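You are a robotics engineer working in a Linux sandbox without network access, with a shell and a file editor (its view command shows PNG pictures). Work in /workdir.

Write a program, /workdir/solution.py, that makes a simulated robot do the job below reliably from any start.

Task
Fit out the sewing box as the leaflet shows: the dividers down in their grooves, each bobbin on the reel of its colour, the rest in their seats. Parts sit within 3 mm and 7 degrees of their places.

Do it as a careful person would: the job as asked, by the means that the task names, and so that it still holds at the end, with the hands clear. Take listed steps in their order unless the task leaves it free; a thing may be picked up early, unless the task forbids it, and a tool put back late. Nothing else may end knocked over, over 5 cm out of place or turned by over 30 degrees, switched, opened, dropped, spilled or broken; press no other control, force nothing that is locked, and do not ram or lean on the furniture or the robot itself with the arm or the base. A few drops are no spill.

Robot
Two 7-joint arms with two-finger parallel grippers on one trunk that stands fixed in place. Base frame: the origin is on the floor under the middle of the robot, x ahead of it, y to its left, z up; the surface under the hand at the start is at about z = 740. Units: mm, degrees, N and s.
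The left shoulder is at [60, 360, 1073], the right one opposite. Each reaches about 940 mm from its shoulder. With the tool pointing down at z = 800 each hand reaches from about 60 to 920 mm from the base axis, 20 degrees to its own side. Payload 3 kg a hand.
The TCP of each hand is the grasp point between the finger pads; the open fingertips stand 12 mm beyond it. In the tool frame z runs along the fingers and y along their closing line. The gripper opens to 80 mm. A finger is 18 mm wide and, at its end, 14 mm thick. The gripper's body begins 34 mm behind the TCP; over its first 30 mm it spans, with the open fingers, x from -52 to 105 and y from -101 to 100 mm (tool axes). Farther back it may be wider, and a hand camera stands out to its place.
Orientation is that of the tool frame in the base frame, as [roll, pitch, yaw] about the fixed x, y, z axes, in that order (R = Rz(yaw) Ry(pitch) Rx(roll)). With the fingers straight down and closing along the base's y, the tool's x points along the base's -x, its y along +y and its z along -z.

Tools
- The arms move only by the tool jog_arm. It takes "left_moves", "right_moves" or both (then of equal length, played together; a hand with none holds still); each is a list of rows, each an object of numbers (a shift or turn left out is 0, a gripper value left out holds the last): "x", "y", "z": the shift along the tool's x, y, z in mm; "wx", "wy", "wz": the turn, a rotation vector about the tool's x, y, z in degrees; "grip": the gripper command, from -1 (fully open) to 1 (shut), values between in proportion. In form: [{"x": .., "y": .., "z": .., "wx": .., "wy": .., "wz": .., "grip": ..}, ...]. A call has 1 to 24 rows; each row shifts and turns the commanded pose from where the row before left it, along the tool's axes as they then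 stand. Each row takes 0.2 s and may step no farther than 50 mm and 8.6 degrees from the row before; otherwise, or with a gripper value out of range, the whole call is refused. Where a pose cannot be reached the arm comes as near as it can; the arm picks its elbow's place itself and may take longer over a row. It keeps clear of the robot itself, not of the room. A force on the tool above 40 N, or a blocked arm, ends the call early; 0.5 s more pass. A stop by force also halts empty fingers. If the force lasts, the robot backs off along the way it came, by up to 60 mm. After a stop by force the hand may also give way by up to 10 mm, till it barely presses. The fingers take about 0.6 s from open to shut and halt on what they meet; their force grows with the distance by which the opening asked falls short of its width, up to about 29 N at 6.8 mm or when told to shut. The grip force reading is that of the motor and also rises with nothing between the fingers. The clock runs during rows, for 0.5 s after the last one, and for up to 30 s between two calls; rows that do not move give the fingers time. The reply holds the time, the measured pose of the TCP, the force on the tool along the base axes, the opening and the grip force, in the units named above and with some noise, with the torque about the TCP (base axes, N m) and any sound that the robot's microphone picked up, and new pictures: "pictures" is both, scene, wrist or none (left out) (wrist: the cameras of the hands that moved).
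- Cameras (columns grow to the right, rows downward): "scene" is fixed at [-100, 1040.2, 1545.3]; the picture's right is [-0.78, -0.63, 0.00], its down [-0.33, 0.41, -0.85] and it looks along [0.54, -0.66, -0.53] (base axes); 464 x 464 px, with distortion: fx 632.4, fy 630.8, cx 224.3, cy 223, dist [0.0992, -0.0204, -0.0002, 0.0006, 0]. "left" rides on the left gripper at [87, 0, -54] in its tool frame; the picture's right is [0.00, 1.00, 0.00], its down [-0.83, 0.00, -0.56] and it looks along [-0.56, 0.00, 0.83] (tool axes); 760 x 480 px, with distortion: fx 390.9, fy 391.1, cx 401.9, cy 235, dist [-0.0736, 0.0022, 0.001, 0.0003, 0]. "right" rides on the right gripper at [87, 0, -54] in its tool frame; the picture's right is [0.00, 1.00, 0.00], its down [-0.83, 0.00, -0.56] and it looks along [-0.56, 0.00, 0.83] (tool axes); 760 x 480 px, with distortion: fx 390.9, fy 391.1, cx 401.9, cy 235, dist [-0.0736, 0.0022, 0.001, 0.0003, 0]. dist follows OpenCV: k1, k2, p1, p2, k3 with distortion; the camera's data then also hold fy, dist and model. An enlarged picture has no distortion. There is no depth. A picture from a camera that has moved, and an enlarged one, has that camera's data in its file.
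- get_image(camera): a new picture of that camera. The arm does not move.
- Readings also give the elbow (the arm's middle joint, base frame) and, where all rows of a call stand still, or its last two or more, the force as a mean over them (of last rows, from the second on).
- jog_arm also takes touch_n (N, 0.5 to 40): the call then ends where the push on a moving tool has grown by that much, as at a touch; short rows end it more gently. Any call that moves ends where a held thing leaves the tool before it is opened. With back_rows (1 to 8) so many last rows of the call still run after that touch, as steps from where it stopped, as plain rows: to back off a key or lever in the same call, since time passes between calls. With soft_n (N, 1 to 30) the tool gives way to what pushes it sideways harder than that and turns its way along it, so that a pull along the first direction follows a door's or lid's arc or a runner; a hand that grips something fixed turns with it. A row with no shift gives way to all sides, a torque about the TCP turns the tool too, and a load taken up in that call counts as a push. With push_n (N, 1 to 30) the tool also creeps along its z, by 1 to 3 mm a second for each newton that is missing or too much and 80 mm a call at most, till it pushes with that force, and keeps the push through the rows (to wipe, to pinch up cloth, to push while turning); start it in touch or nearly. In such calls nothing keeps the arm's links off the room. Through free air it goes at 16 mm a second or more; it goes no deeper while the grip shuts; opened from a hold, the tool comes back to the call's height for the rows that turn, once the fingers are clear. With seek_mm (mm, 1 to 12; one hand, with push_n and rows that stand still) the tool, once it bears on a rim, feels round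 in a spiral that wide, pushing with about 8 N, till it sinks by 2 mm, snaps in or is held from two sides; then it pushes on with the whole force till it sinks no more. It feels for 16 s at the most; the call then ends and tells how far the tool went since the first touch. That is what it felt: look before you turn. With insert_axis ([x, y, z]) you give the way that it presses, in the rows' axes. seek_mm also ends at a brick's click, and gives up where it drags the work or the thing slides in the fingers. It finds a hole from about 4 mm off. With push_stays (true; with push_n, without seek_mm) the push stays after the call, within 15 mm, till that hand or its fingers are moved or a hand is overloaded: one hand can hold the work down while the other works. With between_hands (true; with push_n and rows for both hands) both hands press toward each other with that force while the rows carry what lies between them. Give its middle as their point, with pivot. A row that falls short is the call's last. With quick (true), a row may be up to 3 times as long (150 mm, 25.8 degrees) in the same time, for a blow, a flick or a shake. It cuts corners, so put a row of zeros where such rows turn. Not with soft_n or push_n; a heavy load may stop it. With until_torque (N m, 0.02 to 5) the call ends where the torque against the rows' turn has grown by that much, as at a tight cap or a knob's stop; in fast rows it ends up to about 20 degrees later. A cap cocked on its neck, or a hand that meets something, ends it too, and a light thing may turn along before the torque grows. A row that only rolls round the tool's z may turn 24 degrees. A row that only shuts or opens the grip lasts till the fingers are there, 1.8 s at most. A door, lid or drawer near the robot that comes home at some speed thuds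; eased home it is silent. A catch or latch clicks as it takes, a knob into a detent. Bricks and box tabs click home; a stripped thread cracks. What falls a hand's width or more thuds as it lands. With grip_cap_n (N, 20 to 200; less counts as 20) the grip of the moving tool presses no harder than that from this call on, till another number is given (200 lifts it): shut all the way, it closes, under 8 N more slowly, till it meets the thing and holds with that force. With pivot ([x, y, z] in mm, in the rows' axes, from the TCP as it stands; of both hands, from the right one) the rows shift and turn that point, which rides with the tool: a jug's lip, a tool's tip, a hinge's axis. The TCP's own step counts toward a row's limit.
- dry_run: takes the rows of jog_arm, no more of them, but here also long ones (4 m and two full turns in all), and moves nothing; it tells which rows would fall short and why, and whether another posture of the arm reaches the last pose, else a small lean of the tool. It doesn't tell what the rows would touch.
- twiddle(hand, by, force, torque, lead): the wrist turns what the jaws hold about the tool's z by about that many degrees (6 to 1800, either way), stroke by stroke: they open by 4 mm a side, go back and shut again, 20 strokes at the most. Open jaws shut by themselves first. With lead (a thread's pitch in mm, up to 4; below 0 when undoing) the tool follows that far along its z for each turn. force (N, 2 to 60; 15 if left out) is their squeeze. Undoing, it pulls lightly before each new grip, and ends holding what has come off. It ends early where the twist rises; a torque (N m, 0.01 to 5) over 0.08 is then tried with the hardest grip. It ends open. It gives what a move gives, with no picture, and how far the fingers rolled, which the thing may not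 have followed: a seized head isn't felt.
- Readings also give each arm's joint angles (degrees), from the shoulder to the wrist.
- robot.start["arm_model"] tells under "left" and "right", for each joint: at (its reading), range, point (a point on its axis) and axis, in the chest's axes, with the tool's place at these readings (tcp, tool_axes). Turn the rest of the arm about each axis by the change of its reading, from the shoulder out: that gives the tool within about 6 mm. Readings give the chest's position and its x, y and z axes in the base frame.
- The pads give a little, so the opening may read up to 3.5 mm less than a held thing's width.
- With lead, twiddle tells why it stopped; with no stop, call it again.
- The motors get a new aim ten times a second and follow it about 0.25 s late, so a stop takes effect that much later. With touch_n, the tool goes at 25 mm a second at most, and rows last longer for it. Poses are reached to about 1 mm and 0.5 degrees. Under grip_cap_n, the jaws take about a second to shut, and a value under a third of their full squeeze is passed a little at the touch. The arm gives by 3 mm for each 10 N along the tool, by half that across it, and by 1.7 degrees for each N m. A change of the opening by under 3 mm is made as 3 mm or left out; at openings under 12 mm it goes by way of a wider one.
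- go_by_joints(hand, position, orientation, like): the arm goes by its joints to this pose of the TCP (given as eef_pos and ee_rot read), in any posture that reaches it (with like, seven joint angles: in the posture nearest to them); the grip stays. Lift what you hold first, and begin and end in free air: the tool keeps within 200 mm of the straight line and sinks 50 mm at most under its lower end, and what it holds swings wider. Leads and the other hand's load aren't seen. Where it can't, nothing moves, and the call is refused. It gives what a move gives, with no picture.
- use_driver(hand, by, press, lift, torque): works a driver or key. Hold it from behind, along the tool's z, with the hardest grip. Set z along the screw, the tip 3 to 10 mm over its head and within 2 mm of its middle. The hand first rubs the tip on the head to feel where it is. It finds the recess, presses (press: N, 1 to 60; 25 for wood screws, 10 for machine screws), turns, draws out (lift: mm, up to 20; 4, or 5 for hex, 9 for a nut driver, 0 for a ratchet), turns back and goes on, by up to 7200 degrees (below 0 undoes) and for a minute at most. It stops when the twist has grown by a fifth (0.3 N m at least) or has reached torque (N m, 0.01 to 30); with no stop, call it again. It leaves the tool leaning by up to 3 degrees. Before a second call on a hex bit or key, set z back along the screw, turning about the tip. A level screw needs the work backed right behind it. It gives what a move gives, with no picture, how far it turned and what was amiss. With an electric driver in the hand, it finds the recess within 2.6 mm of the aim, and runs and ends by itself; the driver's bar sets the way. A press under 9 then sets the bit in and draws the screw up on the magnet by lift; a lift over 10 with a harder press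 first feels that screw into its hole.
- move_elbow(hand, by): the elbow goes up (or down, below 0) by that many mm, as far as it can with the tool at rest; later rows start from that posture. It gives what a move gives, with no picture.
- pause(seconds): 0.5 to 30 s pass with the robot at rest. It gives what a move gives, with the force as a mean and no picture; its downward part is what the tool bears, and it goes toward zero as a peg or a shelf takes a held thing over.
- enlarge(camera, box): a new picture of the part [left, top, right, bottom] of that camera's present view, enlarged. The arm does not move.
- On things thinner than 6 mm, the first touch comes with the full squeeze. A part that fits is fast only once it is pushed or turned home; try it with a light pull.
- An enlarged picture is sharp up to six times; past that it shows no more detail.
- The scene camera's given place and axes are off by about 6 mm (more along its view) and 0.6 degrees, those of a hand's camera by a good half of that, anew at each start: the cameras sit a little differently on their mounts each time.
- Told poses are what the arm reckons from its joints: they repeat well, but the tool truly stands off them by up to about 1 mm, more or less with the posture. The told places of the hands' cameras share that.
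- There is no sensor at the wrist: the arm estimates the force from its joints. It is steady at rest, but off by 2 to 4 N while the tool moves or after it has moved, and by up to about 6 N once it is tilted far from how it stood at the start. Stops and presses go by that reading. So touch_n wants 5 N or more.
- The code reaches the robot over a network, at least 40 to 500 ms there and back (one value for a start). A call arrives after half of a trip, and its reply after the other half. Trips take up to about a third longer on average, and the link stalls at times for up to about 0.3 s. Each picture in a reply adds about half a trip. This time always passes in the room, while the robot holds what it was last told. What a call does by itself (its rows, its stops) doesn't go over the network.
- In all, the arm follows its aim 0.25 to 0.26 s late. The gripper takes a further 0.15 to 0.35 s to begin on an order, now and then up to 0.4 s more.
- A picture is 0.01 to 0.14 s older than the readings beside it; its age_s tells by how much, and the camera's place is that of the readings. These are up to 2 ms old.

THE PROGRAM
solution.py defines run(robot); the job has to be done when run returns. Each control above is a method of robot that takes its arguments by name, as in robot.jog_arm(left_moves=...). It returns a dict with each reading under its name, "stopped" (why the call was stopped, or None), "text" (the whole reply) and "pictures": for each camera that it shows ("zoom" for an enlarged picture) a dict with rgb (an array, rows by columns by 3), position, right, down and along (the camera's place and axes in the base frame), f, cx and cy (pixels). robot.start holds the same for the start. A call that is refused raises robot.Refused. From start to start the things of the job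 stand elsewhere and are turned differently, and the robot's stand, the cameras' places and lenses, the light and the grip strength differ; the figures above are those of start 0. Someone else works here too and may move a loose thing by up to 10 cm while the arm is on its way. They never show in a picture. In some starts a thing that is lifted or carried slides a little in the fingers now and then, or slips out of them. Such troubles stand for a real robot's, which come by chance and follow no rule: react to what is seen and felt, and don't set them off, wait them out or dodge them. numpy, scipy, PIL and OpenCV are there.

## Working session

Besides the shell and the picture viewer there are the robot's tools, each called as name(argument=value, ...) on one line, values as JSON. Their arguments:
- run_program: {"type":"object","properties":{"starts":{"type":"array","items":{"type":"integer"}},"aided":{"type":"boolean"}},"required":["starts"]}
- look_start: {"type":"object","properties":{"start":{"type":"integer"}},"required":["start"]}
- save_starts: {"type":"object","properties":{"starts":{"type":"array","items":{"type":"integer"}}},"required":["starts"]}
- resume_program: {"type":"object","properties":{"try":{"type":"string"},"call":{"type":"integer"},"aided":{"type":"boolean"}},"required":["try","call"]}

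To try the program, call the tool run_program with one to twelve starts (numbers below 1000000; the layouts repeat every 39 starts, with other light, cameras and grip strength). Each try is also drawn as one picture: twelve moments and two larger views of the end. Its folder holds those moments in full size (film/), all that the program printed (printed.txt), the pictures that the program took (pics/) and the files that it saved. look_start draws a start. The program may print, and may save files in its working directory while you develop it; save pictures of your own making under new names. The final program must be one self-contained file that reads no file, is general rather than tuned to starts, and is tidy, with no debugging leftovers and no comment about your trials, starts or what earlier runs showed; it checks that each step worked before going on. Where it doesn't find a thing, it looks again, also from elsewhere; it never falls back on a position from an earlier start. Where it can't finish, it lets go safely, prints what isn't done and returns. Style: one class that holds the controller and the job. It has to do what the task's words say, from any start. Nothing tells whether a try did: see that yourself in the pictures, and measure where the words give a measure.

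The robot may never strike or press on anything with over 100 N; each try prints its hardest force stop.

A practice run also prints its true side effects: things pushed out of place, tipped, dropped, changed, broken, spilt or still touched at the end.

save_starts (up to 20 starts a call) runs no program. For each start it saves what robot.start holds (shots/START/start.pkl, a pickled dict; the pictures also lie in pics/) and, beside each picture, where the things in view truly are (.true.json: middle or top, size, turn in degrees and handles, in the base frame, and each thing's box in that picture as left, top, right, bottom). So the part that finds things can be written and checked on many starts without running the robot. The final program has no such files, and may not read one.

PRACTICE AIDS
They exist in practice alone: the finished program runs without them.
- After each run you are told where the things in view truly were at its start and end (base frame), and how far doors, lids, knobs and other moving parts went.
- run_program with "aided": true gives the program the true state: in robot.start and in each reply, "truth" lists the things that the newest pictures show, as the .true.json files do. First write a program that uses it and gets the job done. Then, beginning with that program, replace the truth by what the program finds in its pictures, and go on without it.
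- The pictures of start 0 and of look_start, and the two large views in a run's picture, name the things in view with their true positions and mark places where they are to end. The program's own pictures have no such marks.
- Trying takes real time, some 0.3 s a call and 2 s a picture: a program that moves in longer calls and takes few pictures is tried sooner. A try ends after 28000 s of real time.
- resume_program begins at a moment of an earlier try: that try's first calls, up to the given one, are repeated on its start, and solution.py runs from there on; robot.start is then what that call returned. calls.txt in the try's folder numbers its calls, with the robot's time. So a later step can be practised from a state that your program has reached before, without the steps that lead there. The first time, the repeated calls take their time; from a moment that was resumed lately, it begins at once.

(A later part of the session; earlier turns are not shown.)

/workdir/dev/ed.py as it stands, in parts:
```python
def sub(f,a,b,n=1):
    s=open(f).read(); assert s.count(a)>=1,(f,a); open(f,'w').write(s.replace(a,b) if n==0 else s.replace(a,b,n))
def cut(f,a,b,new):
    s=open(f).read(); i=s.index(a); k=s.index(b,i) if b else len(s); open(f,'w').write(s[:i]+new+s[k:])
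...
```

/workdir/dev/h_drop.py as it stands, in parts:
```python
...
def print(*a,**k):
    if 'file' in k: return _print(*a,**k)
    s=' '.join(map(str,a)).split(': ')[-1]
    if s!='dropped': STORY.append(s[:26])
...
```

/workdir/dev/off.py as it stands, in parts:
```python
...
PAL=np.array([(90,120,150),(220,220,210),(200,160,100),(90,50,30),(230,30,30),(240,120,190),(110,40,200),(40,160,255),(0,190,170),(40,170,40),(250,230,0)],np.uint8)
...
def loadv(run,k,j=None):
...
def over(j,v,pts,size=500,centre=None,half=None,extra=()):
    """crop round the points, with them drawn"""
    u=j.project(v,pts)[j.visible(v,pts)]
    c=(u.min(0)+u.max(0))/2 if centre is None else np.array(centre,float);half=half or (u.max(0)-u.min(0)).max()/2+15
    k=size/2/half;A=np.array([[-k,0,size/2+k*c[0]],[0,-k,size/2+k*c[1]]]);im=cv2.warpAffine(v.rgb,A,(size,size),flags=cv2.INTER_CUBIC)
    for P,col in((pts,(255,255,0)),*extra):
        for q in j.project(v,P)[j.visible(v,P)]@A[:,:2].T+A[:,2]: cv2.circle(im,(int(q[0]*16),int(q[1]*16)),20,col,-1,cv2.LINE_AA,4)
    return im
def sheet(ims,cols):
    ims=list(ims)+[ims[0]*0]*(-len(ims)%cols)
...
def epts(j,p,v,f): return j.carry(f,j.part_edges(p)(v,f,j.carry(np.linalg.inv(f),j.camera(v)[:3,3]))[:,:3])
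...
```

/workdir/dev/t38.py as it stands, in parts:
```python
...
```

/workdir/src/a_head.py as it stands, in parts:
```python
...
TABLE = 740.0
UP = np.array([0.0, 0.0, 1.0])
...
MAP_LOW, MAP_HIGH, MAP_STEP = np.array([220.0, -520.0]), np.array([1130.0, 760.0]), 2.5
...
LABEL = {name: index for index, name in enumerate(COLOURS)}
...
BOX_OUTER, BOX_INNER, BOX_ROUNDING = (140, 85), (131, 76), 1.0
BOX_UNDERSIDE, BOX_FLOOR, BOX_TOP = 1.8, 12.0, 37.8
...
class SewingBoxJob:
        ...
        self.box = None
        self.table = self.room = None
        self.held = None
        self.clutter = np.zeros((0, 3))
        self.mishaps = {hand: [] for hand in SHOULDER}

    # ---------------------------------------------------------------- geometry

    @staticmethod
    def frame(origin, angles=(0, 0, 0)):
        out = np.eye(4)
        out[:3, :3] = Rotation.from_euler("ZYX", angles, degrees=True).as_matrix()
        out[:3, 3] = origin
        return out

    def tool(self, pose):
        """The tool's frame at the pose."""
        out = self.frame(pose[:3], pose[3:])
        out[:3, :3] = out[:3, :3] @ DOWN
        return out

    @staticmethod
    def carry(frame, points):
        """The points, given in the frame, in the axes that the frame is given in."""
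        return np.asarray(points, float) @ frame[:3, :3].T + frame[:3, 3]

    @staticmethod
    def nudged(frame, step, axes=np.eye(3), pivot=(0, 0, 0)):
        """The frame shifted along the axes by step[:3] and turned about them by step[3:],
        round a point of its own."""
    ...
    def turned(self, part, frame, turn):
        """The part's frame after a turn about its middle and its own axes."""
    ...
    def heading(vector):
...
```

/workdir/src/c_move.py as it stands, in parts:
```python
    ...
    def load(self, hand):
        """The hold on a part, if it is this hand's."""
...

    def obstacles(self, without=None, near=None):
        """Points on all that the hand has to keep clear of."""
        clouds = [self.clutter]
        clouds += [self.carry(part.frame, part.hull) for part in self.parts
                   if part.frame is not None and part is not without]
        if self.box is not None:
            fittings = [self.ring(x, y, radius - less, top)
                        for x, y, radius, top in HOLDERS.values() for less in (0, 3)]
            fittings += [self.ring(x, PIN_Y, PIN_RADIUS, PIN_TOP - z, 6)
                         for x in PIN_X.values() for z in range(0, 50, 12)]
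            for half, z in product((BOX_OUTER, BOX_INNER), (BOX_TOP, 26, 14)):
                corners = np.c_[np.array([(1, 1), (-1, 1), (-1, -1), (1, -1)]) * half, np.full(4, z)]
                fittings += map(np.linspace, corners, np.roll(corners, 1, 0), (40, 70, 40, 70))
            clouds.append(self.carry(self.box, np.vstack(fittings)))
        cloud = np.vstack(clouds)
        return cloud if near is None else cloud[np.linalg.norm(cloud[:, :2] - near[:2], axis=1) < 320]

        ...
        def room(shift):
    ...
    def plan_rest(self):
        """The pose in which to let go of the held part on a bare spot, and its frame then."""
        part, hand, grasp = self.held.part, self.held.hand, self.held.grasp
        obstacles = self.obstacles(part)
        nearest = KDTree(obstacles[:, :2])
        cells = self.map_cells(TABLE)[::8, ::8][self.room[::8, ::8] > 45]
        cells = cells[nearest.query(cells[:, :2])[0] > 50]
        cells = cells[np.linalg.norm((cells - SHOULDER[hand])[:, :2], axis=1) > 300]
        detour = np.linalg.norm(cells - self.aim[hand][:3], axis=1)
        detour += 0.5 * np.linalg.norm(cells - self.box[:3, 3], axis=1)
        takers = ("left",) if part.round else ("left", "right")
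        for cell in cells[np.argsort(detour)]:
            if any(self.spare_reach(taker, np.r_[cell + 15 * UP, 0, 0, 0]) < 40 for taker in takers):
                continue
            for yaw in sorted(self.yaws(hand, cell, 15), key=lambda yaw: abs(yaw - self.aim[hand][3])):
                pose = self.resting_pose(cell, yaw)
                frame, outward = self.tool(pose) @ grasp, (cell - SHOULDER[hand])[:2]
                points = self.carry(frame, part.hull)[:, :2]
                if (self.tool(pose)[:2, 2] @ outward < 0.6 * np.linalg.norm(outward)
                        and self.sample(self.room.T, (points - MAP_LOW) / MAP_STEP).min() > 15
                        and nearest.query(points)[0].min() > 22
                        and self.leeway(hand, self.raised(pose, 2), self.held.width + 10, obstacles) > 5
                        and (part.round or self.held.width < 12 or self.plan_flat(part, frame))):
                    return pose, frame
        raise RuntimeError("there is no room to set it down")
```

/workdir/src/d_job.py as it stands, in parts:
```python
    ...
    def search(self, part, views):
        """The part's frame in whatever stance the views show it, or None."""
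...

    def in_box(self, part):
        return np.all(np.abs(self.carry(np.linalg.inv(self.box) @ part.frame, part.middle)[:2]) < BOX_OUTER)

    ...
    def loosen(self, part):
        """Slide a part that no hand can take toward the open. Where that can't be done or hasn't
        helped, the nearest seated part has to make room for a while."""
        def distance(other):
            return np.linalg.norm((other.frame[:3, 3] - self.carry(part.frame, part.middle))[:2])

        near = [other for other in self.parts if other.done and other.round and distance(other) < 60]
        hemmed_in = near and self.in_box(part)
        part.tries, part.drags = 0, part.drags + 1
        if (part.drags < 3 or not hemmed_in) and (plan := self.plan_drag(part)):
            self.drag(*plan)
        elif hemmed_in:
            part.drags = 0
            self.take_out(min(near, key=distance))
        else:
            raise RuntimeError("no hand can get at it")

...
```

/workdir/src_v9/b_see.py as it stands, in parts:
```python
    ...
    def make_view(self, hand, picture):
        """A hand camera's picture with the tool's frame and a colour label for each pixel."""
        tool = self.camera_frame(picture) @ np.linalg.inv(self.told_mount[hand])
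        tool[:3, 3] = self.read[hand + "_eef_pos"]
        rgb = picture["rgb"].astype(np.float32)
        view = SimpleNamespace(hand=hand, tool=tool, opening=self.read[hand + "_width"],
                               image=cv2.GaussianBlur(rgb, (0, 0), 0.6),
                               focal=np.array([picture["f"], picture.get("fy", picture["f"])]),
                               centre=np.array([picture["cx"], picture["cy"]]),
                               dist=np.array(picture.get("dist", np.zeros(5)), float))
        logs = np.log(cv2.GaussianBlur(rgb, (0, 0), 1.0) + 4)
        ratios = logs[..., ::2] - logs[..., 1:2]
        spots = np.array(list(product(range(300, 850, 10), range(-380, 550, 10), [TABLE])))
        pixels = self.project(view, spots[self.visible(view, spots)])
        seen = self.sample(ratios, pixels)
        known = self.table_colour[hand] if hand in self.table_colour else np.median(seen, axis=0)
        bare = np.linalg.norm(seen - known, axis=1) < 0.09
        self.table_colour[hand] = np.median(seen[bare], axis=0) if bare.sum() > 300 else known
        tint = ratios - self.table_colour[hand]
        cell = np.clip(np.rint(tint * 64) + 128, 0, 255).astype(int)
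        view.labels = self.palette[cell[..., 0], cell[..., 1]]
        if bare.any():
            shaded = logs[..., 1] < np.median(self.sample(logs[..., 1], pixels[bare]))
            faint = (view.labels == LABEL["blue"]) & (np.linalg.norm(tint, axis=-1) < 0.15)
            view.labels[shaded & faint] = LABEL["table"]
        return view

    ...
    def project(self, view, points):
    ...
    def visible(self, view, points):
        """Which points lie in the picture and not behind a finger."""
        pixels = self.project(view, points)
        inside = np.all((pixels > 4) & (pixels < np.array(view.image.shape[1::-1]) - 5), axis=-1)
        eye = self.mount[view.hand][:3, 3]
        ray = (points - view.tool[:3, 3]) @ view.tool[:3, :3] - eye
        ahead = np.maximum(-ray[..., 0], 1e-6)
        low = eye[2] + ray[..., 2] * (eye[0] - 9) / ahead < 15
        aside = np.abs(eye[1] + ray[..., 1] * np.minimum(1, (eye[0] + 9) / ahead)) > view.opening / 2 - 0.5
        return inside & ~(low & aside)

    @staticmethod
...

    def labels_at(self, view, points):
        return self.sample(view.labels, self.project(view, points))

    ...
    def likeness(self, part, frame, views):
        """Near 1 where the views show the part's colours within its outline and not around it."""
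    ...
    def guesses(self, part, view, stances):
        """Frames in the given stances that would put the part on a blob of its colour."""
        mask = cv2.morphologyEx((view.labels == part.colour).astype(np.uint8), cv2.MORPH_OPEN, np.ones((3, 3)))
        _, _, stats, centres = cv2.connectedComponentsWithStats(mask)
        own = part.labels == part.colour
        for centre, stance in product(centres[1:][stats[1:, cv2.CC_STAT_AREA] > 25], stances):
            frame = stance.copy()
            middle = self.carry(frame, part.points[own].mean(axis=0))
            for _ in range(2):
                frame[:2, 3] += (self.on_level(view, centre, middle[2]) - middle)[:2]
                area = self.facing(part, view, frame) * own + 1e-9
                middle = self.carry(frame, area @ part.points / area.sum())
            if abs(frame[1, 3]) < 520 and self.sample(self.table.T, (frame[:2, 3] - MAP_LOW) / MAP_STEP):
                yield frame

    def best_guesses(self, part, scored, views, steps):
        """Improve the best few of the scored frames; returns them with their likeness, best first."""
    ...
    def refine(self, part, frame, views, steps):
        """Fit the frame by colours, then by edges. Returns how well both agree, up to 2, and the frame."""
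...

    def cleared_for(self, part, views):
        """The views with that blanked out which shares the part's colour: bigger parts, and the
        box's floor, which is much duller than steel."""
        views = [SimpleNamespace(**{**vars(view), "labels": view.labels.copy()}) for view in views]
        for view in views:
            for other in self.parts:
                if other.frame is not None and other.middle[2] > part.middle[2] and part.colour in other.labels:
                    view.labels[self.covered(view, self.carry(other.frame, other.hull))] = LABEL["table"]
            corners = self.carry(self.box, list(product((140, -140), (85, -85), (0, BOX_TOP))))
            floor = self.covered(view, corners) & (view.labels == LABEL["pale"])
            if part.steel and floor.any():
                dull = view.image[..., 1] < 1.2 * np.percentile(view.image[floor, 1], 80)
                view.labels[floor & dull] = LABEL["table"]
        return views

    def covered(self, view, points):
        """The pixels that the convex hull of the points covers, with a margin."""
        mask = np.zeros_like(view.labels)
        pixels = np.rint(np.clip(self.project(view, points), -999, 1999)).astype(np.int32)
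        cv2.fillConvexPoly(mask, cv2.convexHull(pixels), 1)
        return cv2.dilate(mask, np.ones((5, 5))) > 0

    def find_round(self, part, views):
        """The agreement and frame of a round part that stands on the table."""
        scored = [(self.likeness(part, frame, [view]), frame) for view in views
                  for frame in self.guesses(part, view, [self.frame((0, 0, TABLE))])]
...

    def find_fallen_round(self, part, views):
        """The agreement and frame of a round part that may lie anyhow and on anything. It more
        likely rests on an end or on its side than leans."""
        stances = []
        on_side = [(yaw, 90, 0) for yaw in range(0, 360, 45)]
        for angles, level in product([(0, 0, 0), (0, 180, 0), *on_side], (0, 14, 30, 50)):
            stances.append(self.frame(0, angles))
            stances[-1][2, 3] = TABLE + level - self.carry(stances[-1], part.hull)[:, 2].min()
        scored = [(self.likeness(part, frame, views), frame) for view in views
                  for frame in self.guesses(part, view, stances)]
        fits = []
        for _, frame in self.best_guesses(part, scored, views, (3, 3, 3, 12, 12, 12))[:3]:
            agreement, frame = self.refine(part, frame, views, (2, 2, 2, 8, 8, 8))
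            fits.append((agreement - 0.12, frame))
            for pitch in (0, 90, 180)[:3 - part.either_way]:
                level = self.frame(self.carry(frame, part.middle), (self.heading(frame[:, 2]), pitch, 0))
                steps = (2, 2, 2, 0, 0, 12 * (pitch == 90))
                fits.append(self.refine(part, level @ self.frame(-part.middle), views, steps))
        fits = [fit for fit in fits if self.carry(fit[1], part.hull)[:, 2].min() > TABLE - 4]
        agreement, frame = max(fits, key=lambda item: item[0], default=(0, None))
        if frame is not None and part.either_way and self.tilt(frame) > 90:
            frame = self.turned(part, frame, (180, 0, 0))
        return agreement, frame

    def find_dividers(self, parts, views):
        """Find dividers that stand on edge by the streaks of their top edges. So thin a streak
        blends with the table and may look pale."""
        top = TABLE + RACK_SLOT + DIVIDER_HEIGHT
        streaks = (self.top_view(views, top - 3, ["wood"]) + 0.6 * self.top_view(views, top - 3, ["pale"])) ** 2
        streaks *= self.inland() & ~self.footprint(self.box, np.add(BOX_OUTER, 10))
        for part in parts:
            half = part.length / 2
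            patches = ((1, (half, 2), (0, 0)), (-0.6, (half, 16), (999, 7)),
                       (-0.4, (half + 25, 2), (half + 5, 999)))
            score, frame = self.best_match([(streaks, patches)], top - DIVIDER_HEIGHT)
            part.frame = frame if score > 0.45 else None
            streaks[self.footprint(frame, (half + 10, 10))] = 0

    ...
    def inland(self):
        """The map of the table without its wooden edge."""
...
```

```bash
cd /workdir; cp -r src src_v10; cat dev/off.py dev/debug.py dev/h_drop.py dev/ed.py dev/build.py
```

```text
import sys,glob,pickle,time,numpy as np,cv2
np.set_printoptions(precision=2,suppress=True,linewidth=200)
src=''.join(open(f).read() for f in sorted(glob.glob('/workdir/src/*.py')))
S={};exec(compile(src,'core','exec'),S);globals().update({k:v for k,v in S.items() if not k.startswith('__')})
allt=pickle.load(open('/workdir/allt.pkl','rb'))
def job(s):
    return SewingBoxJob(SimpleNamespace(Refused=KeyError,start=pickle.load(open(f'/workdir/shots/{s%39}/start.pkl','rb'))))
def view8(j,s,k):
    h,p,r=pickle.load(open(f'/workdir/runs/008_start{s}/p{k:02d}.pkl','rb'));j.read.update(r);return j.make_view(h,p)
PAL=np.array([(90,120,150),(220,220,210),(200,160,100),(90,50,30),(230,30,30),(240,120,190),(110,40,200),(40,160,255),(0,190,170),(40,170,40),(250,230,0)],np.uint8)
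from PIL import Image, ImageDraw
def loadv(run,k,j=None):
    h,p,r,st=pickle.load(open(f'/workdir/runs/{run}/v{k:03d}.pkl','rb'));p['rgb']=cv2.imdecode(p['rgb'],1)
    if j is None:
        j=job(0)
        for a in('aim','mount','told_mount','table_colour','box'): setattr(j,a,st[a])
        for q in j.parts: q.frame,q.done=st['parts'][q.name]
        j.P={q.name:q for q in j.parts}
        if st['held']: j.held=SimpleNamespace(part=j.P[st['held'][0]],grasp=st['held'][1])
        ss=sorted(glob.glob(f'/workdir/runs/{run}/s*.pkl'))
        ss=[s for s in ss if 'solution' not in s]
        if ss: _,j.table,j.room,j.clutter=pickle.load(open(ss[0],'rb'))
    j.read.update(r);v=j.make_view(h,p);v.rgb=p['rgb'];return j,v
def over(j,v,pts,size=500,centre=None,half=None,extra=()):
    """crop round the points, with them drawn"""
    u=j.project(v,pts)[j.visible(v,pts)]
    c=(u.min(0)+u.max(0))/2 if centre is None else np.array(centre,float);half=half or (u.max(0)-u.min(0)).max()/2+15
    k=size/2/half;A=np.array([[-k,0,size/2+k*c[0]],[0,-k,size/2+k*c[1]]]);im=cv2.warpAffine(v.rgb,A,(size,size),flags=cv2.INTER_CUBIC)
    for P,col in((pts,(255,255,0)),*extra):
        for q in j.project(v,P)[j.visible(v,P)]@A[:,:2].T+A[:,2]: cv2.circle(im,(int(q[0]*16),int(q[1]*16)),20,col,-1,cv2.LINE_AA,4)
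    return im
def sheet(ims,cols):
    ims=list(ims)+[ims[0]*0]*(-len(ims)%cols)
    Image.fromarray(np.vstack([np.hstack(ims[i:i+cols]) for i in range(0,len(ims),cols)])).save('/workdir/pics/a.png')
def epts(j,p,v,f): return j.carry(f,j.part_edges(p)(v,f,j.carry(np.linalg.inv(f),j.camera(v)[:3,3]))[:,:3])
def dif(a,b,ax=np.eye(3)): return np.r_[ax.T@(b-a)[:3,3],ax.T@Rotation.from_matrix(b[:3,:3]@a[:3,:3].T).as_rotvec(degrees=True)]


# ======================= debug wrapper (not part of the final program)
import pickle, time, traceback
np.set_printoptions(precision=2, suppress=True, linewidth=200)
class Rec:
    def __init__(s, r): s.r=r; s.start=r.start; s.Refused=r.Refused; s.n=0; s.job=None; s.t=0
    def __getattr__(s, name):
        def call(**k):
            o=getattr(s.r,name)(**k); s.n+=1; s.t=o.get('time',s.t)
            h='left' if 'left_moves' in k or k.get('hand')=='left' else 'right'
            opt={a:b for a,b in k.items() if not a.endswith('moves') and a!='pictures'}
            if name=='go_by_joints': say('by joints',h,o[h+'_joint angles'])
            if h+'_width' in o:
                extra=[l for l in o['text'].split('\n') if not l.startswith(('left','right','time','chest','stopped','stops so far','hardest press'))]
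                stop=(o['stopped'] or '').replace('the force on the tool changed by as much as was asked; the commanded pose now lies on the row\'s line, as far along as the tool got','touch').replace('stopped in ','')
                log.write(f"#{s.n} t{s.t} {h[0]} n{len(k.get(h+'_moves',[]))} {opt or ''} p{o[h+'_eef_pos']} r{o[h+'_ee_rot']} F{o[h+'_force']} T{o[h+'_wrist_torque']} w{o[h+'_width']} {stop} {extra or ''}\n")
                if extra or stop and not stop.endswith('touch'): say('  !',stop[:60],extra or '')
            if o.get('pictures') or 'truth' in o: s.truth=o.get('truth')
            return o
        return call
log=open('log.txt','w',buffering=1)
def say(*a):
    print(f'#{R.n}',*a); print('   ',*a,file=log)
def note(*a): print('   ',*a,file=log)
def six(f): return np.r_[f[:3,3],Rotation.from_matrix(f[:3,:3]).as_rotvec(degrees=True)]
def dif(a,b,ax=np.eye(3)): return np.r_[ax.T@(b-a)[:3,3],ax.T@Rotation.from_matrix(b[:3,:3]@a[:3,:3].T).as_rotvec(degrees=True)]
def state(j): return dict(aim=j.aim,mount=j.mount,told_mount=j.told_mount,table_colour=j.table_colour,box=j.box,held=j.held and (j.held.part.name,j.held.grasp),parts={p.name:(p.frame,p.done) for p in j.parts})
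def wrap(name,fn):
    if hasattr(SewingBoxJob,name):
        old=getattr(SewingBoxJob,name); setattr(SewingBoxJob,name,lambda j,*a,**k:fn(old,j,*a,**k))
def w_view(old,j,hand,pic):
    pickle.dump((hand,{**pic,'rgb':cv2.imencode('.png',pic['rgb'])[1]},{k:v for k,v in j.read.items() if k not in('pictures','arm_model')},state(j)),open(f'v{R.n:03d}.pkl','wb'))
    return old(j,hand,pic)
wrap('make_view',w_view)
def w_align(old,j,views,e,f,spread,reaches,axes=np.eye(3),**k):
    o=old(j,views,e,f,spread,reaches,axes,**k); print(f'      align {sys._getframe(2).f_code.co_name}',dif(f,o[0],axes),round(o[1],2),file=log); return o
import sys
ALIGN=SewingBoxJob.align;wrap('align',w_align)
def w_take(old,j,p,h,pose,o,**k):
    print('      take',p.name,h,pose,round(o,1),file=log); return old(j,p,h,pose,o,**k)
wrap('take',w_take)
def w_sits(old,j,p,v):
    o=old(j,p,v);s=j.box@p.seat;f,met=ALIGN(j,v,j.part_edges(p),s,(1,1,0,0,0,0),(4,2));who=sys._getframe(2).f_code.co_name
    print('      sits',p.name,o,len(v),who,'|',round(met,2),round(j.likeness(p,f,v),2),round(np.linalg.norm(f-s),2),file=log)
    if o==(who=='find_again'): say('sits',o,p.name,who)
    return o
wrap('sits',w_sits)
def truth_of(j,p,near):
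    key=p.name.replace('first ','').replace('second ','').split()
    c=[t for t in j.read.get('truth') or [] if all(k in t['name'] for k in key)]
    return min(c,key=lambda t:np.linalg.norm(t['centre']-near),default=None)
def w_again(old,j,p,a):
    try: return old(j,p,a)
    finally:
        if p.frame is not None:
            m=j.carry(p.frame,p.middle);t=truth_of(j,p,m);note('found',p.name,m.round(),'tilt',round(j.tilt(p.frame)),*(['true',t['centre'],t['tilt']] if t else []))
wrap('find_again',w_again)
def w_held(old,j,v):
    p=j.held.part;f=v.tool@j.held.grasp;mid=j.carry(f,p.middle);t=truth_of(j,p,mid)
    if t:
        d=v.tool[:3,:3].T@(t['centre']-mid)
        print('      true',d,t['tilt'],file=log)
        if np.linalg.norm(d)>2.5 or 1<t['tilt']<179: say('SLID',p.name,d.round(1),t['tilt'])
    g=j.held.grasp.copy();old(j,v);print('      fit',dif(g,j.held.grasp),file=log)
wrap('check_held',w_held)
def w_fit(old,j,p,*a):
    pickle.dump((state(j),j.table,j.room,j.clutter),open(f's{R.n:03d}.pkl','wb'))
    print('=====',p.name,R.n,file=log); t=R.t; o=old(j,p,*a); o or say(p.name,o,round(R.t-t),'s'); return o
wrap('fit',w_fit)
def w_say(n):
    def f(old,j,*a,**k): say(n); return old(j,*a,**k)
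    wrap(n,f)
for n in('set_down','pass_over','drag','take_out'): w_say(n)
def w_box(old,j,h):
    b=j.box.copy();old(j,h);d=dif(b,j.box)
    if np.linalg.norm(d)>2: say('box moved',d[[0,1,5]].round())
wrap('find_box_again',w_box)
def w_ins(old,j,*a,**k):
    s=j.box@j.held.part.seat; b=j.box[:3,:3]; e0=dif(s,j.held_frame(),b); o=old(j,*a,**k)
    print('      insert',round(o,1),'from',e0,'to',dif(s,j.held_frame(),b),file=log)
    if abs(o)>2: say('insert stopped at',round(o,1))
    return o
wrap('insert',w_ins)
def w_press(old,j,p,h):
    o=old(j,p,h);print('      pressed',o,round(j.measured(h)[2]-p.frame[2,3]-38,1),file=log);o or say('not down');return o
wrap('press_home',w_press)
def w_sq(old,j):
    g=j.held.grasp.copy();old(j);print('      squared',dif(g,j.held.grasp)[2].round(1),file=log)
wrap('square_up',w_sq)
def w_survey(old,j):
    if RESUME:
        st,j.table,j.room,j.clutter=pickle.loads(RESUME); restore(j,st); return
    old(j); say('survey',six(j.box),[p.name for p in j.parts if p.frame is None])
def restore(j,st):
    for k in('aim','mount','told_mount','table_colour','box'): setattr(j,k,st[k])
    for p in j.parts: p.frame,p.done=st['parts'][p.name]
wrap('survey',w_survey)
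RESUME=None
#HOOK
def run(robot):
    global R
    R=Rec(robot); t=time.time()
    try: SewingBoxJob(R).run()
    except Exception: traceback.print_exc(file=sys.stdout)
    say('end',R.t,'cpu',round(time.process_time()))
# practice hook: let go of chosen parts in mid-carry
import random
DROPS={}; STORY=[]; SPOT=False
def w_travel(old,j,hand,goal,**k):
    h=j.load(hand)
    if h and h.part.name in DROPS and sys._getframe(2).f_code.co_name=='look' and np.linalg.norm((goal-j.aim[hand])[:2])>60 and h.upright:
        share=DROPS.pop(h.part.name);a=j.aim[hand].copy();a[2]=max(TABLE+PIN_TOP+h.part.hold+(15 if h.part.round else 22),a[2]);b=goal.copy();b[2]=a[2]
        if SPOT:
            r=random.Random(h.part.name+SEED+str(goal.round()));y=r.uniform(12,66)*np.sign(h.part.seat[1,3]);x=np.clip(h.part.seat[0,3]+r.uniform(-35,35),-120,120);b[:2]+=(j.carry(j.box,(x,y,0))-(j.box@h.part.seat)[:3,3])[:2];share=1
        j.go(hand,a);way=[j.drawn_in(hand,p) for p in j.between(a,a+(b-a)*share,35)]
        n=max(len(way)-3,0)
        if SPOT: j.go(hand,way);way=way[-1:]*2;n=0
        if n: j.jog(hand,way[:n])
        note('DROP',h.part.name,round(share,2));j.jog(hand,way[n:],opening=min(h.width+12,80))
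        h.part.frame=j.frame(np.r_[j.aim[hand][:2],TABLE-50]);j.held=None
        raise RuntimeError('dropped')
    return old(j,hand,goal,**k)
wrap('travel',w_travel)
_print=print
def print(*a,**k):
    if 'file' in k: return _print(*a,**k)
    s=' '.join(map(str,a)).split(': ')[-1]
    if s!='dropped': STORY.append(s[:26])
def say(*a): note(*a); a[0]=='by joints' or STORY.append(' '.join(map(str,a)).replace('first ','').replace('second ','').replace(' divider','').replace('  ! ','!')[:28])
class Enough(Exception): pass
def w_fit2(old,j,p):
    try: return old(j,p)
    except Enough: return False
wrap('fit',w_fit2)
def w_again2(old,j,p,a):
    if a>CAP: raise Enough
    try: return old(j,p,a)
    finally:
        if p.frame is not None:
            m=j.carry(np.linalg.inv(j.box),j.carry(p.frame,p.middle));STORY.append('@%d,%d,%d/%d'%(*m,j.tilt(p.frame)))
wrap('find_again',w_again2)
def w_run(old,j):
    rng=random.Random(str(j.read['left_eef_pos'])+SEED)
    global WHICH
    if isinstance(WHICH,tuple): WHICH=[p.name for n,(a,b) in zip(WHICH,((0,3),(3,8),(8,13),(13,17))) for p in rng.sample(j.parts[a:b],n)]
    for p in j.parts:
        if any(w in p.name for w in WHICH): DROPS[p.name]=rng.uniform(LOW,1)
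    j.survey()
    for p in j.parts:
        if not any(w in p.name for w in ONLY) or p.name.endswith('bobbin') and not j.parts[j.parts.index(p)-5].done: continue
        STORY.clear();n=R.n;p.done=j.fit(p)
        if p.done: p.frame=j.box@p.seat
        if STORY or not p.done: _print(f'#{n}',p.name,'ok' if p.done else 'FAIL',R.n-n,' '.join(STORY).replace('set_down','sd')[:330])
        if not p.done: break
    STORY.clear()
wrap('run',w_run)
def sub(f,a,b,n=1):
    s=open(f).read(); assert s.count(a)>=1,(f,a); open(f,'w').write(s.replace(a,b) if n==0 else s.replace(a,b,n))
def cut(f,a,b,new):
    s=open(f).read(); i=s.index(a); k=s.index(b,i) if b else len(s); open(f,'w').write(s[:i]+new+s[k:])
A,B,C,D=['/workdir/src/'+x for x in('a_head.py','b_see.py','c_move.py','d_job.py')]
G='/workdir/dev/debug.py'
import sys,glob
s=''.join(open(f).read() for f in sorted(glob.glob('/workdir/src/*.py')))
if 'final' not in sys.argv:
    s+=open('/workdir/dev/debug.py').read().replace('#HOOK',''.join(open(a).read() for a in sys.argv[1:]))
compile(s,'s','exec');open('/workdir/solution.py','w').write(s);print(len(s.split('\n')),'lines')
```

```bash
cd /workdir/dev; cat > t52.py <<'EOF'
from off import *
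cases=pickle.load(open('/workdir/dev/set.pkl','rb'));ims=[]
for i in map(int,sys.argv[1:]):
    run,name,ks,c,tilt=cases[i];c=np.array(c)
    j,v=loadv(run,ks[0]);vs=[v]+[loadv(run,k,j)[1] for k in ks[1:]];p=j.P[name];p.frame=None
    cl=j.cleared_for(p,vs);f=j.search(p,vs)
    print(i,run,name,ks,j.carry(np.linalg.inv(j.box),c).round(),tilt,None if f is None else (j.carry(np.linalg.inv(j.box),j.carry(f,p.middle)).round(),round(j.tilt(f))))
    for v,cv in zip(vs,cl):
        u=j.project(v,c[None])[0];e=epts(j,p,v,f) if f is not None else c[None]
        ims.append(over(j,v,e,250,centre=u,half=45));w=SimpleNamespace(**{**vars(v),'rgb':PAL[cv.labels]});ims.append(over(j,w,e,250,centre=u,half=45))
sheet(ims,6)
EOF
time python3 t52.py 148 212 82 216 38
```

```text
148 042_start1 blue bobbin [293, 294, 295] [91. 61. 18.] 0 None
212 042_start36 green bobbin [284, 285, 286] [-7. 25. 22.] 90 None
82 037_start456 red bobbin [141, 142, 143] [-109.   40.   58.] 0 (array([-314.,  217.,   32.]), 0)
216 042_start6 red bobbin [179, 180, 181] [-76.  61.  18.] 0 (array([-212.,  196.,   33.]), 90)
38 035_start31 yellow bobbin [179, 180, 181] [58. 67. 22.] 90 (array([56., 67., 27.]), 90)
real	0m17.707s
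user	0m17.786s
sys	0m0.112s
```

View /workdir/pics/a.png

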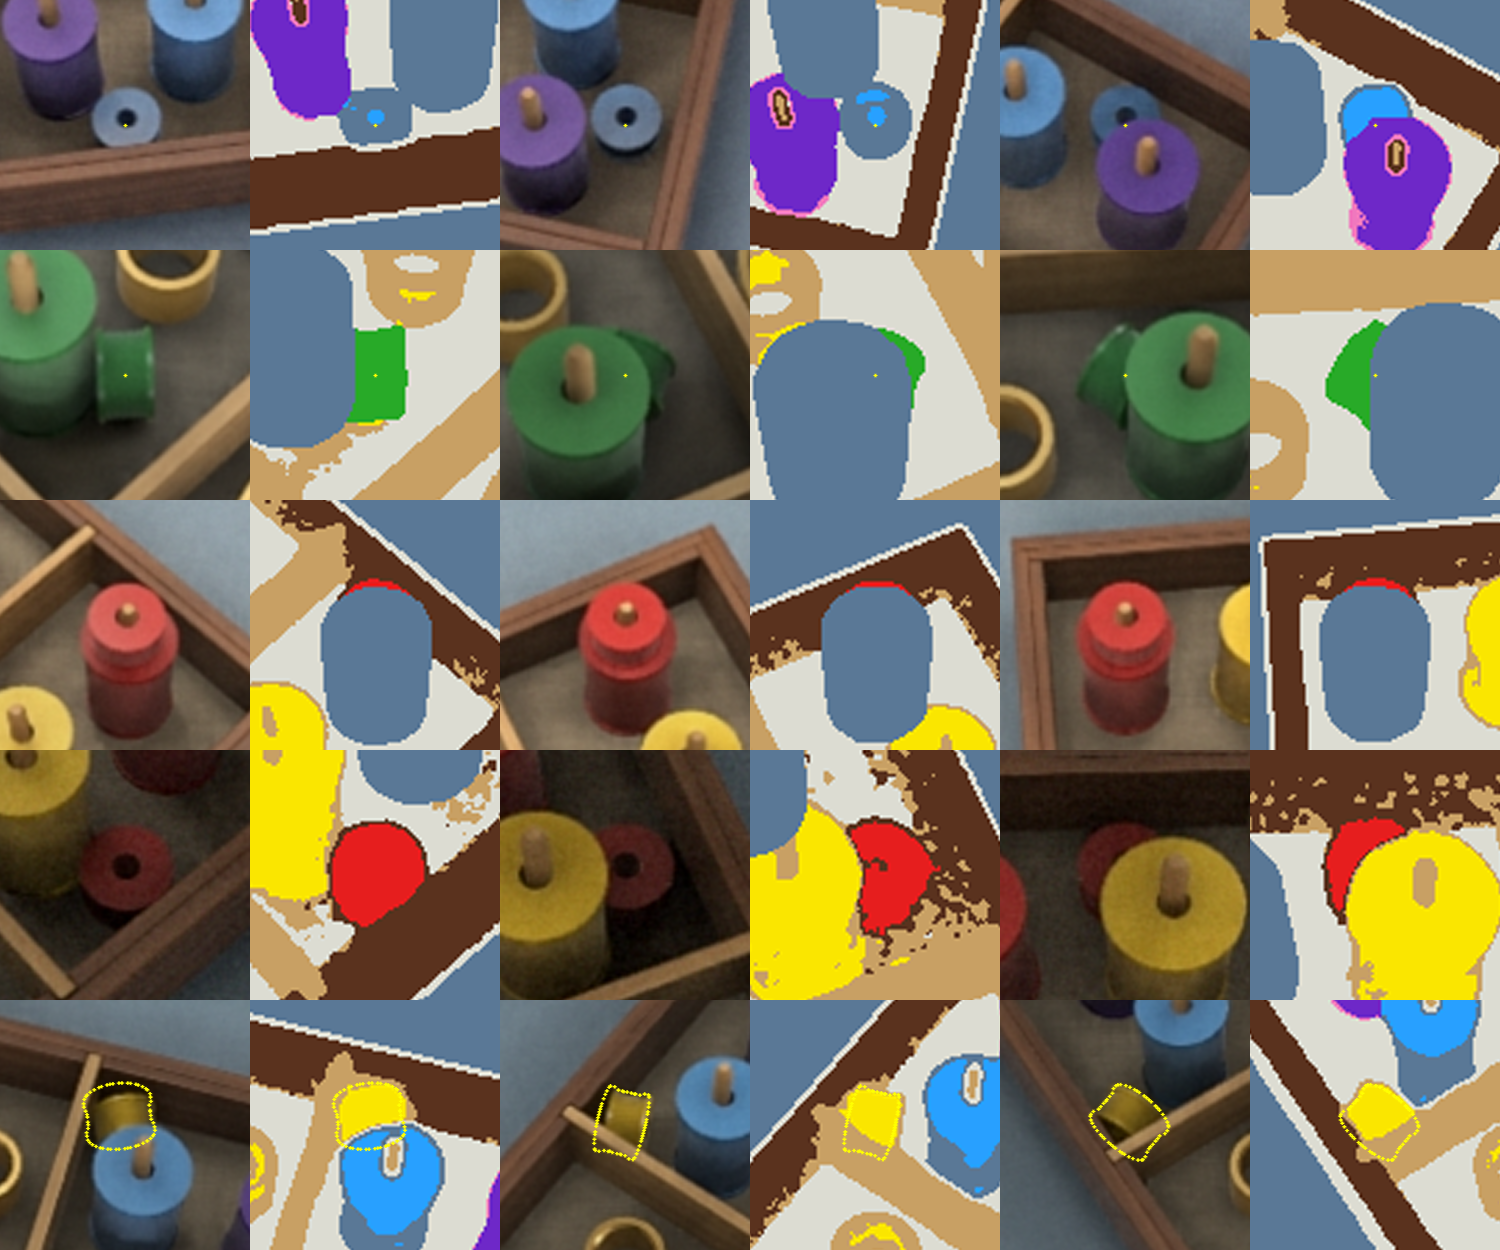

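```bash
cd /workdir/dev; AT="(67,-58,24)" python3 t38.py 042_start11 thimble 377 380; grep -n "thimble" ../runs/042_start11/log.txt | cut -c1-170 | head -40
```

```text
377 stand 0.79 like 0.47 [ 69.89 -56.23  11.6 ] 0
377 fallen 1.53 like 0.66 [ 66.32 -59.33  23.02] 0
380 stand 0.79 like 0.41 [ 71.68 -58.44  11.6 ] 0
380 fallen 1.55 like 0.82 [248.6  -20.54  62.58] 90
694:===== thimble 359
698:      take thimble right [724.95 -97.47 759.    22.62  10.     0.  ] 33.0
706:    DROP thimble 1
804:      sits thimble False 3 find_again | 0.34 -0.17 1.07
926:      sits thimble False 3 find_again | 0.28 -0.17 1.23
1043:      sits thimble False 3 find_again | 0.33 -0.14 0.89
1107:    found thimble [584. 240. 764.] tilt 0
1209:      sits thimble False 3 find_again | 0.36 -0.16 1.4
1327:      sits thimble False 3 find_again | 0.26 -0.14 1.32
1445:      sits thimble False 3 find_again | 0.33 -0.14 1.2
1562:      sits thimble False 3 find_again | 0.41 -0.16 1.41
1679:      sits thimble False 3 find_again | 0.26 -0.16 0.85
1796:      sits thimble False 3 find_again | 0.31 -0.16 0.96
1913:      sits thimble False 3 find_again | 0.28 -0.15 1.01
```

View /workdir/pics/a.png

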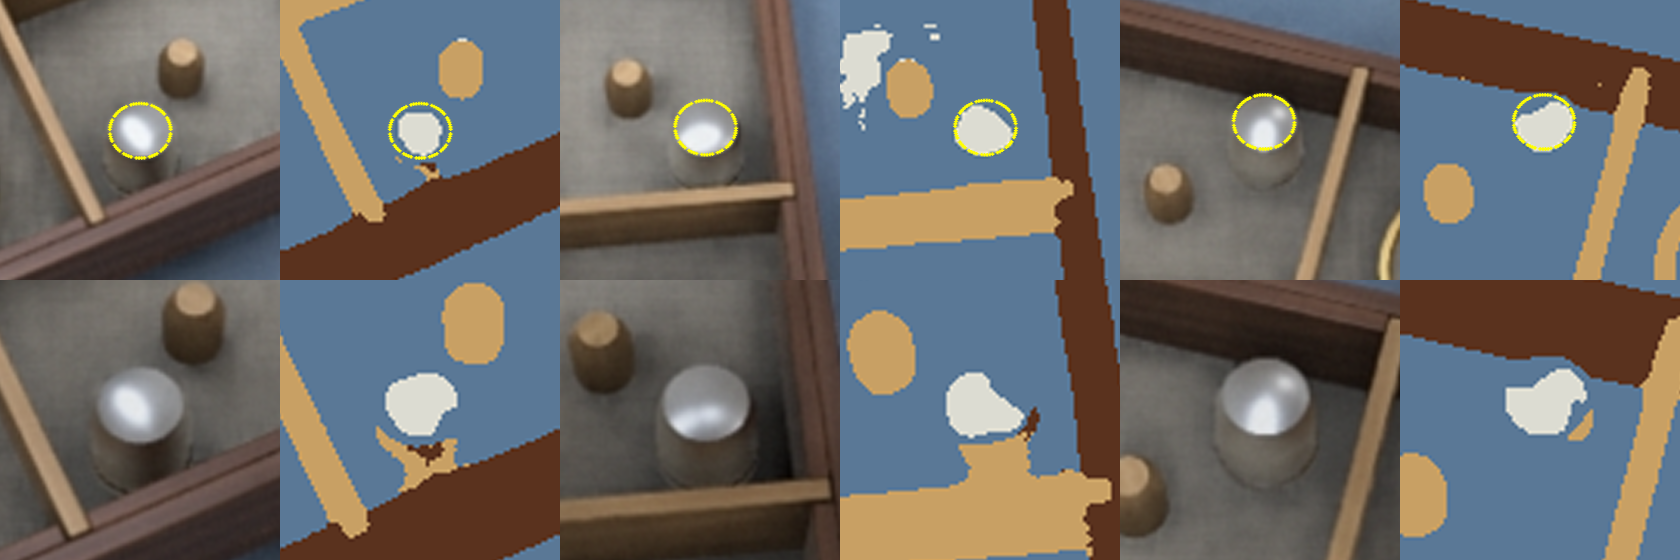

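```bash
cd /workdir; PYTHONPATH=dev python3 - <<'EOF'
from ed import *
sub(B,'''                               dist=np.array(picture.get("dist", np.zeros(5)), float))
''','''                               dist=np.array(picture.get("dist", np.zeros(5)), float), cover=np.zeros((1, 1)))
''')
sub(B,'''        """Which points lie in the picture and not behind a finger."""''',
'''        """Which points lie in the picture, and neither behind a finger nor under the view's cover."""''')
sub(B,'''        return inside & ~(low & aside)
''','''        return inside & ~(low & aside) & (points[..., 2] > self.sample(view.cover, pixels) - 4)
''')
cut(B,'    def cleared_for(self','    def covered(self','''    def cleared_for(self, part, views):
        """The views made ready to seek the part. Their cover is the height at which the box's walls
        and the other parts hide things; bigger parts of the same colour count as hiding all. In the
        box, what looks like the table is faded blue, and the floor is much duller than steel."""
        others = [other for other in self.parts if other.frame is not None and other is not part]
        solids = np.vstack([self.carry(other.frame, other.points) for other in others] + [self.walls(1.5)])
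        mouth, outside = (self.carry(self.box, list(product((x, -x), (y, -y), heights)))
                          for (x, y), heights in ((BOX_INNER, [BOX_TOP]), (BOX_OUTER, (0, BOX_TOP))))
        views = [SimpleNamespace(**{**vars(view), "labels": view.labels.copy()}) for view in views]
        for view in views:
            view.cover = np.zeros(view.labels.shape, np.float32)
            np.maximum.at(view.cover, self.index(view.cover, self.project(view, solids)), solids[:, 2])
            view.cover = cv2.dilate(view.cover, np.ones((3, 3)))
            view.labels[self.covered(view, mouth) & (view.labels == LABEL["table"])] = LABEL["blue"]
            for other in others:
                if other.middle[2] > part.middle[2] and part.colour in other.labels:
                    alike = self.covered(view, self.carry(other.frame, other.hull))
                    view.labels[alike], view.cover[alike] = LABEL["table"], np.inf
            floor = self.covered(view, outside) & (view.labels == LABEL["pale"])
            if part.steel and floor.any():
                dull = view.image[..., 1] < 1.2 * np.percentile(view.image[floor, 1], 80)
                view.labels[floor & dull] = LABEL["table"]
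        return views

''')
cut(B,'    @staticmethod\n    def sample(','    def labels_at','''    @staticmethod
    def index(image, pixels):
        """The rows and columns of the image that are nearest to the pixels."""
        index = np.clip(np.rint(pixels).astype(int), 0, np.array(image.shape[1::-1]) - 1)
        return index[..., 1], index[..., 0]

    def sample(self, image, pixels):
        return image[self.index(image, pixels)]

    def on_map(self, cells, points):
        """What the map's cells hold under the points."""
        return self.sample(cells.T, (points[..., :2] - MAP_LOW) / MAP_STEP)

''')
sub(B,'self.sample(self.table.T, (frame[:2, 3] - MAP_LOW) / MAP_STEP)','self.on_map(self.table, frame[:3, 3])')
sub(C,'self.sample(self.room.T, (points - MAP_LOW) / MAP_STEP).min()','self.on_map(self.room, points).min()')
sub(C,'''    def obstacles(self, without=None, near=None):''','''    def walls(self, spacing):
        """Points on the inner and outer faces of the box's walls and on their rim."""
        lines = []
        for out, z in product(np.linspace(0, 1, int(9 / spacing) + 1), np.arange(BOX_TOP, BOX_FLOOR, -2.9 * spacing)):
            pass

    def obstacles(self, without=None, near=None):''')
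EOF
grep -n "walls" src/*.py
```

```text
src/b_see.py:406:        """The views made ready to seek the part. Their cover is the height at which the box's walls
src/b_see.py:410:        solids = np.vstack([self.carry(other.frame, other.points) for other in others] + [self.walls(1.5)])
src/c_move.py:165:    def walls(self, spacing):
src/c_move.py:166:        """Points on the inner and outer faces of the box's walls and on their rim."""
```

```bash
cd /workdir; PYTHONPATH=dev python3 - <<'EOF'
from ed import *
cut(C,'    def walls(self','    def obstacles(self','')
sub(B,'''        solids = np.vstack([self.carry(other.frame, other.points) for other in others] + [self.walls(1.5)])
''','''        grid = np.mgrid[-BOX_OUTER[0]:BOX_OUTER[0]:2, -BOX_OUTER[1]:BOX_OUTER[1]:2, BOX_TOP:BOX_FLOOR:-4]
        grid = grid.reshape(3, -1).T + (1, 1, 0)
        walls = self.carry(self.box, grid[np.any(np.abs(grid[:, :2]) > BOX_INNER, axis=1)])
        solids = np.vstack([self.carry(other.frame, other.points) for other in others] + [walls])
''')
sub(B,'view.cover = cv2.dilate(view.cover, np.ones((3, 3)))','view.cover = cv2.dilate(view.cover, np.ones((5, 5)))')
cut(B,'    def find_fallen_round(self','    def find_dividers(self','''    def over_ground(self, part, frame):
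        """How high the part's lowest point is over the table, or over the box's floor."""
        return self.carry(frame, part.hull)[:, 2].min() - TABLE - BOX_FLOOR * self.in_box(part, frame)

    def find_fallen_round(self, part, views):
        """The agreement and frame of a round part that may lie anyhow. It more likely rests on an
        end or on its side than leans, and more likely on the ground than on some other thing."""
        stances = []
        on_side = [(yaw, 90, 0) for yaw in range(0, 360, 45)]
        for angles, level in product([(0, 0, 0), (0, 180, 0), *on_side], (0, BOX_FLOOR, 30, 50)):
            stances.append(self.frame(0, angles))
            stances[-1][2, 3] = TABLE + level - self.carry(stances[-1], part.hull)[:, 2].min()
        scored = [(self.likeness(part, frame, views), frame) for view in views
                  for frame in self.guesses(part, view, stances)]
        fits = []
        for _, frame in self.best_guesses(part, scored, views, (3, 3, 3, 12, 12, 12))[:3]:
            agreement, frame = self.refine(part, frame, views, (2, 2, 2, 8, 8, 8))
            fits.append((agreement - 0.2, frame))
            for pitch in (0, 90, 180)[:3 - part.either_way]:
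                level = self.frame(self.carry(frame, part.middle), (self.heading(frame[:, 2]), pitch, 0))
                turn = 12 * (pitch == 90)
                agreement, level = self.refine(part, level @ self.frame(-part.middle), views, (2, 2, 2, 0, 0, turn))
                fits.append((agreement - 0.1, level))
                if abs(height := self.over_ground(part, level)) < 10:
                    fits.append(self.refine(part, self.frame(-height * UP) @ level, views, (2, 2, 0, 0, 0, turn)))
        things = self.obstacles(part)
        things = KDTree(things[self.on_map(self.inland(), things)])
        fits = [(agreement, frame) for agreement, frame in fits if (height := self.over_ground(part, frame)) > -4
                and (height < 5 or things.query(self.carry(frame, part.hull))[0].min() < 5)]
        agreement, frame = max(fits, key=lambda item: item[0], default=(0, None))
        if frame is not None and part.either_way and self.tilt(frame) > 90:
            frame = self.turned(part, frame, (180, 0, 0))
        return agreement, frame

''')
sub(D,'''    def in_box(self, part):
        return np.all(np.abs(self.carry(np.linalg.inv(self.box) @ part.frame, part.middle)[:2]) < BOX_OUTER)''','''    def in_box(self, part, frame):
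        return np.all(np.abs(self.carry(np.linalg.inv(self.box) @ frame, part.middle)[:2]) < BOX_OUTER)''')
sub(D,'self.in_box(part)','self.in_box(part, part.frame)',0)
EOF
cd dev; time python3 t52.py 148 212 82 216 38
```

```text
148 042_start1 blue bobbin [293, 294, 295] [91. 61. 18.] 0 (array([91., 61., 18.]), 0)
212 042_start36 green bobbin [284, 285, 286] [-7. 25. 22.] 90 (array([-8., 26., 22.]), 90)
82 037_start456 red bobbin [141, 142, 143] [-109.   40.   58.] 0 None
216 042_start6 red bobbin [179, 180, 181] [-76.  61.  18.] 0 (array([-76.,  61.,  18.]), 0)
38 035_start31 yellow bobbin [179, 180, 181] [58. 67. 22.] 90 (array([57., 71., 18.]), 0)
real	0m20.433s
user	0m20.497s
sys	0m0.124s
```

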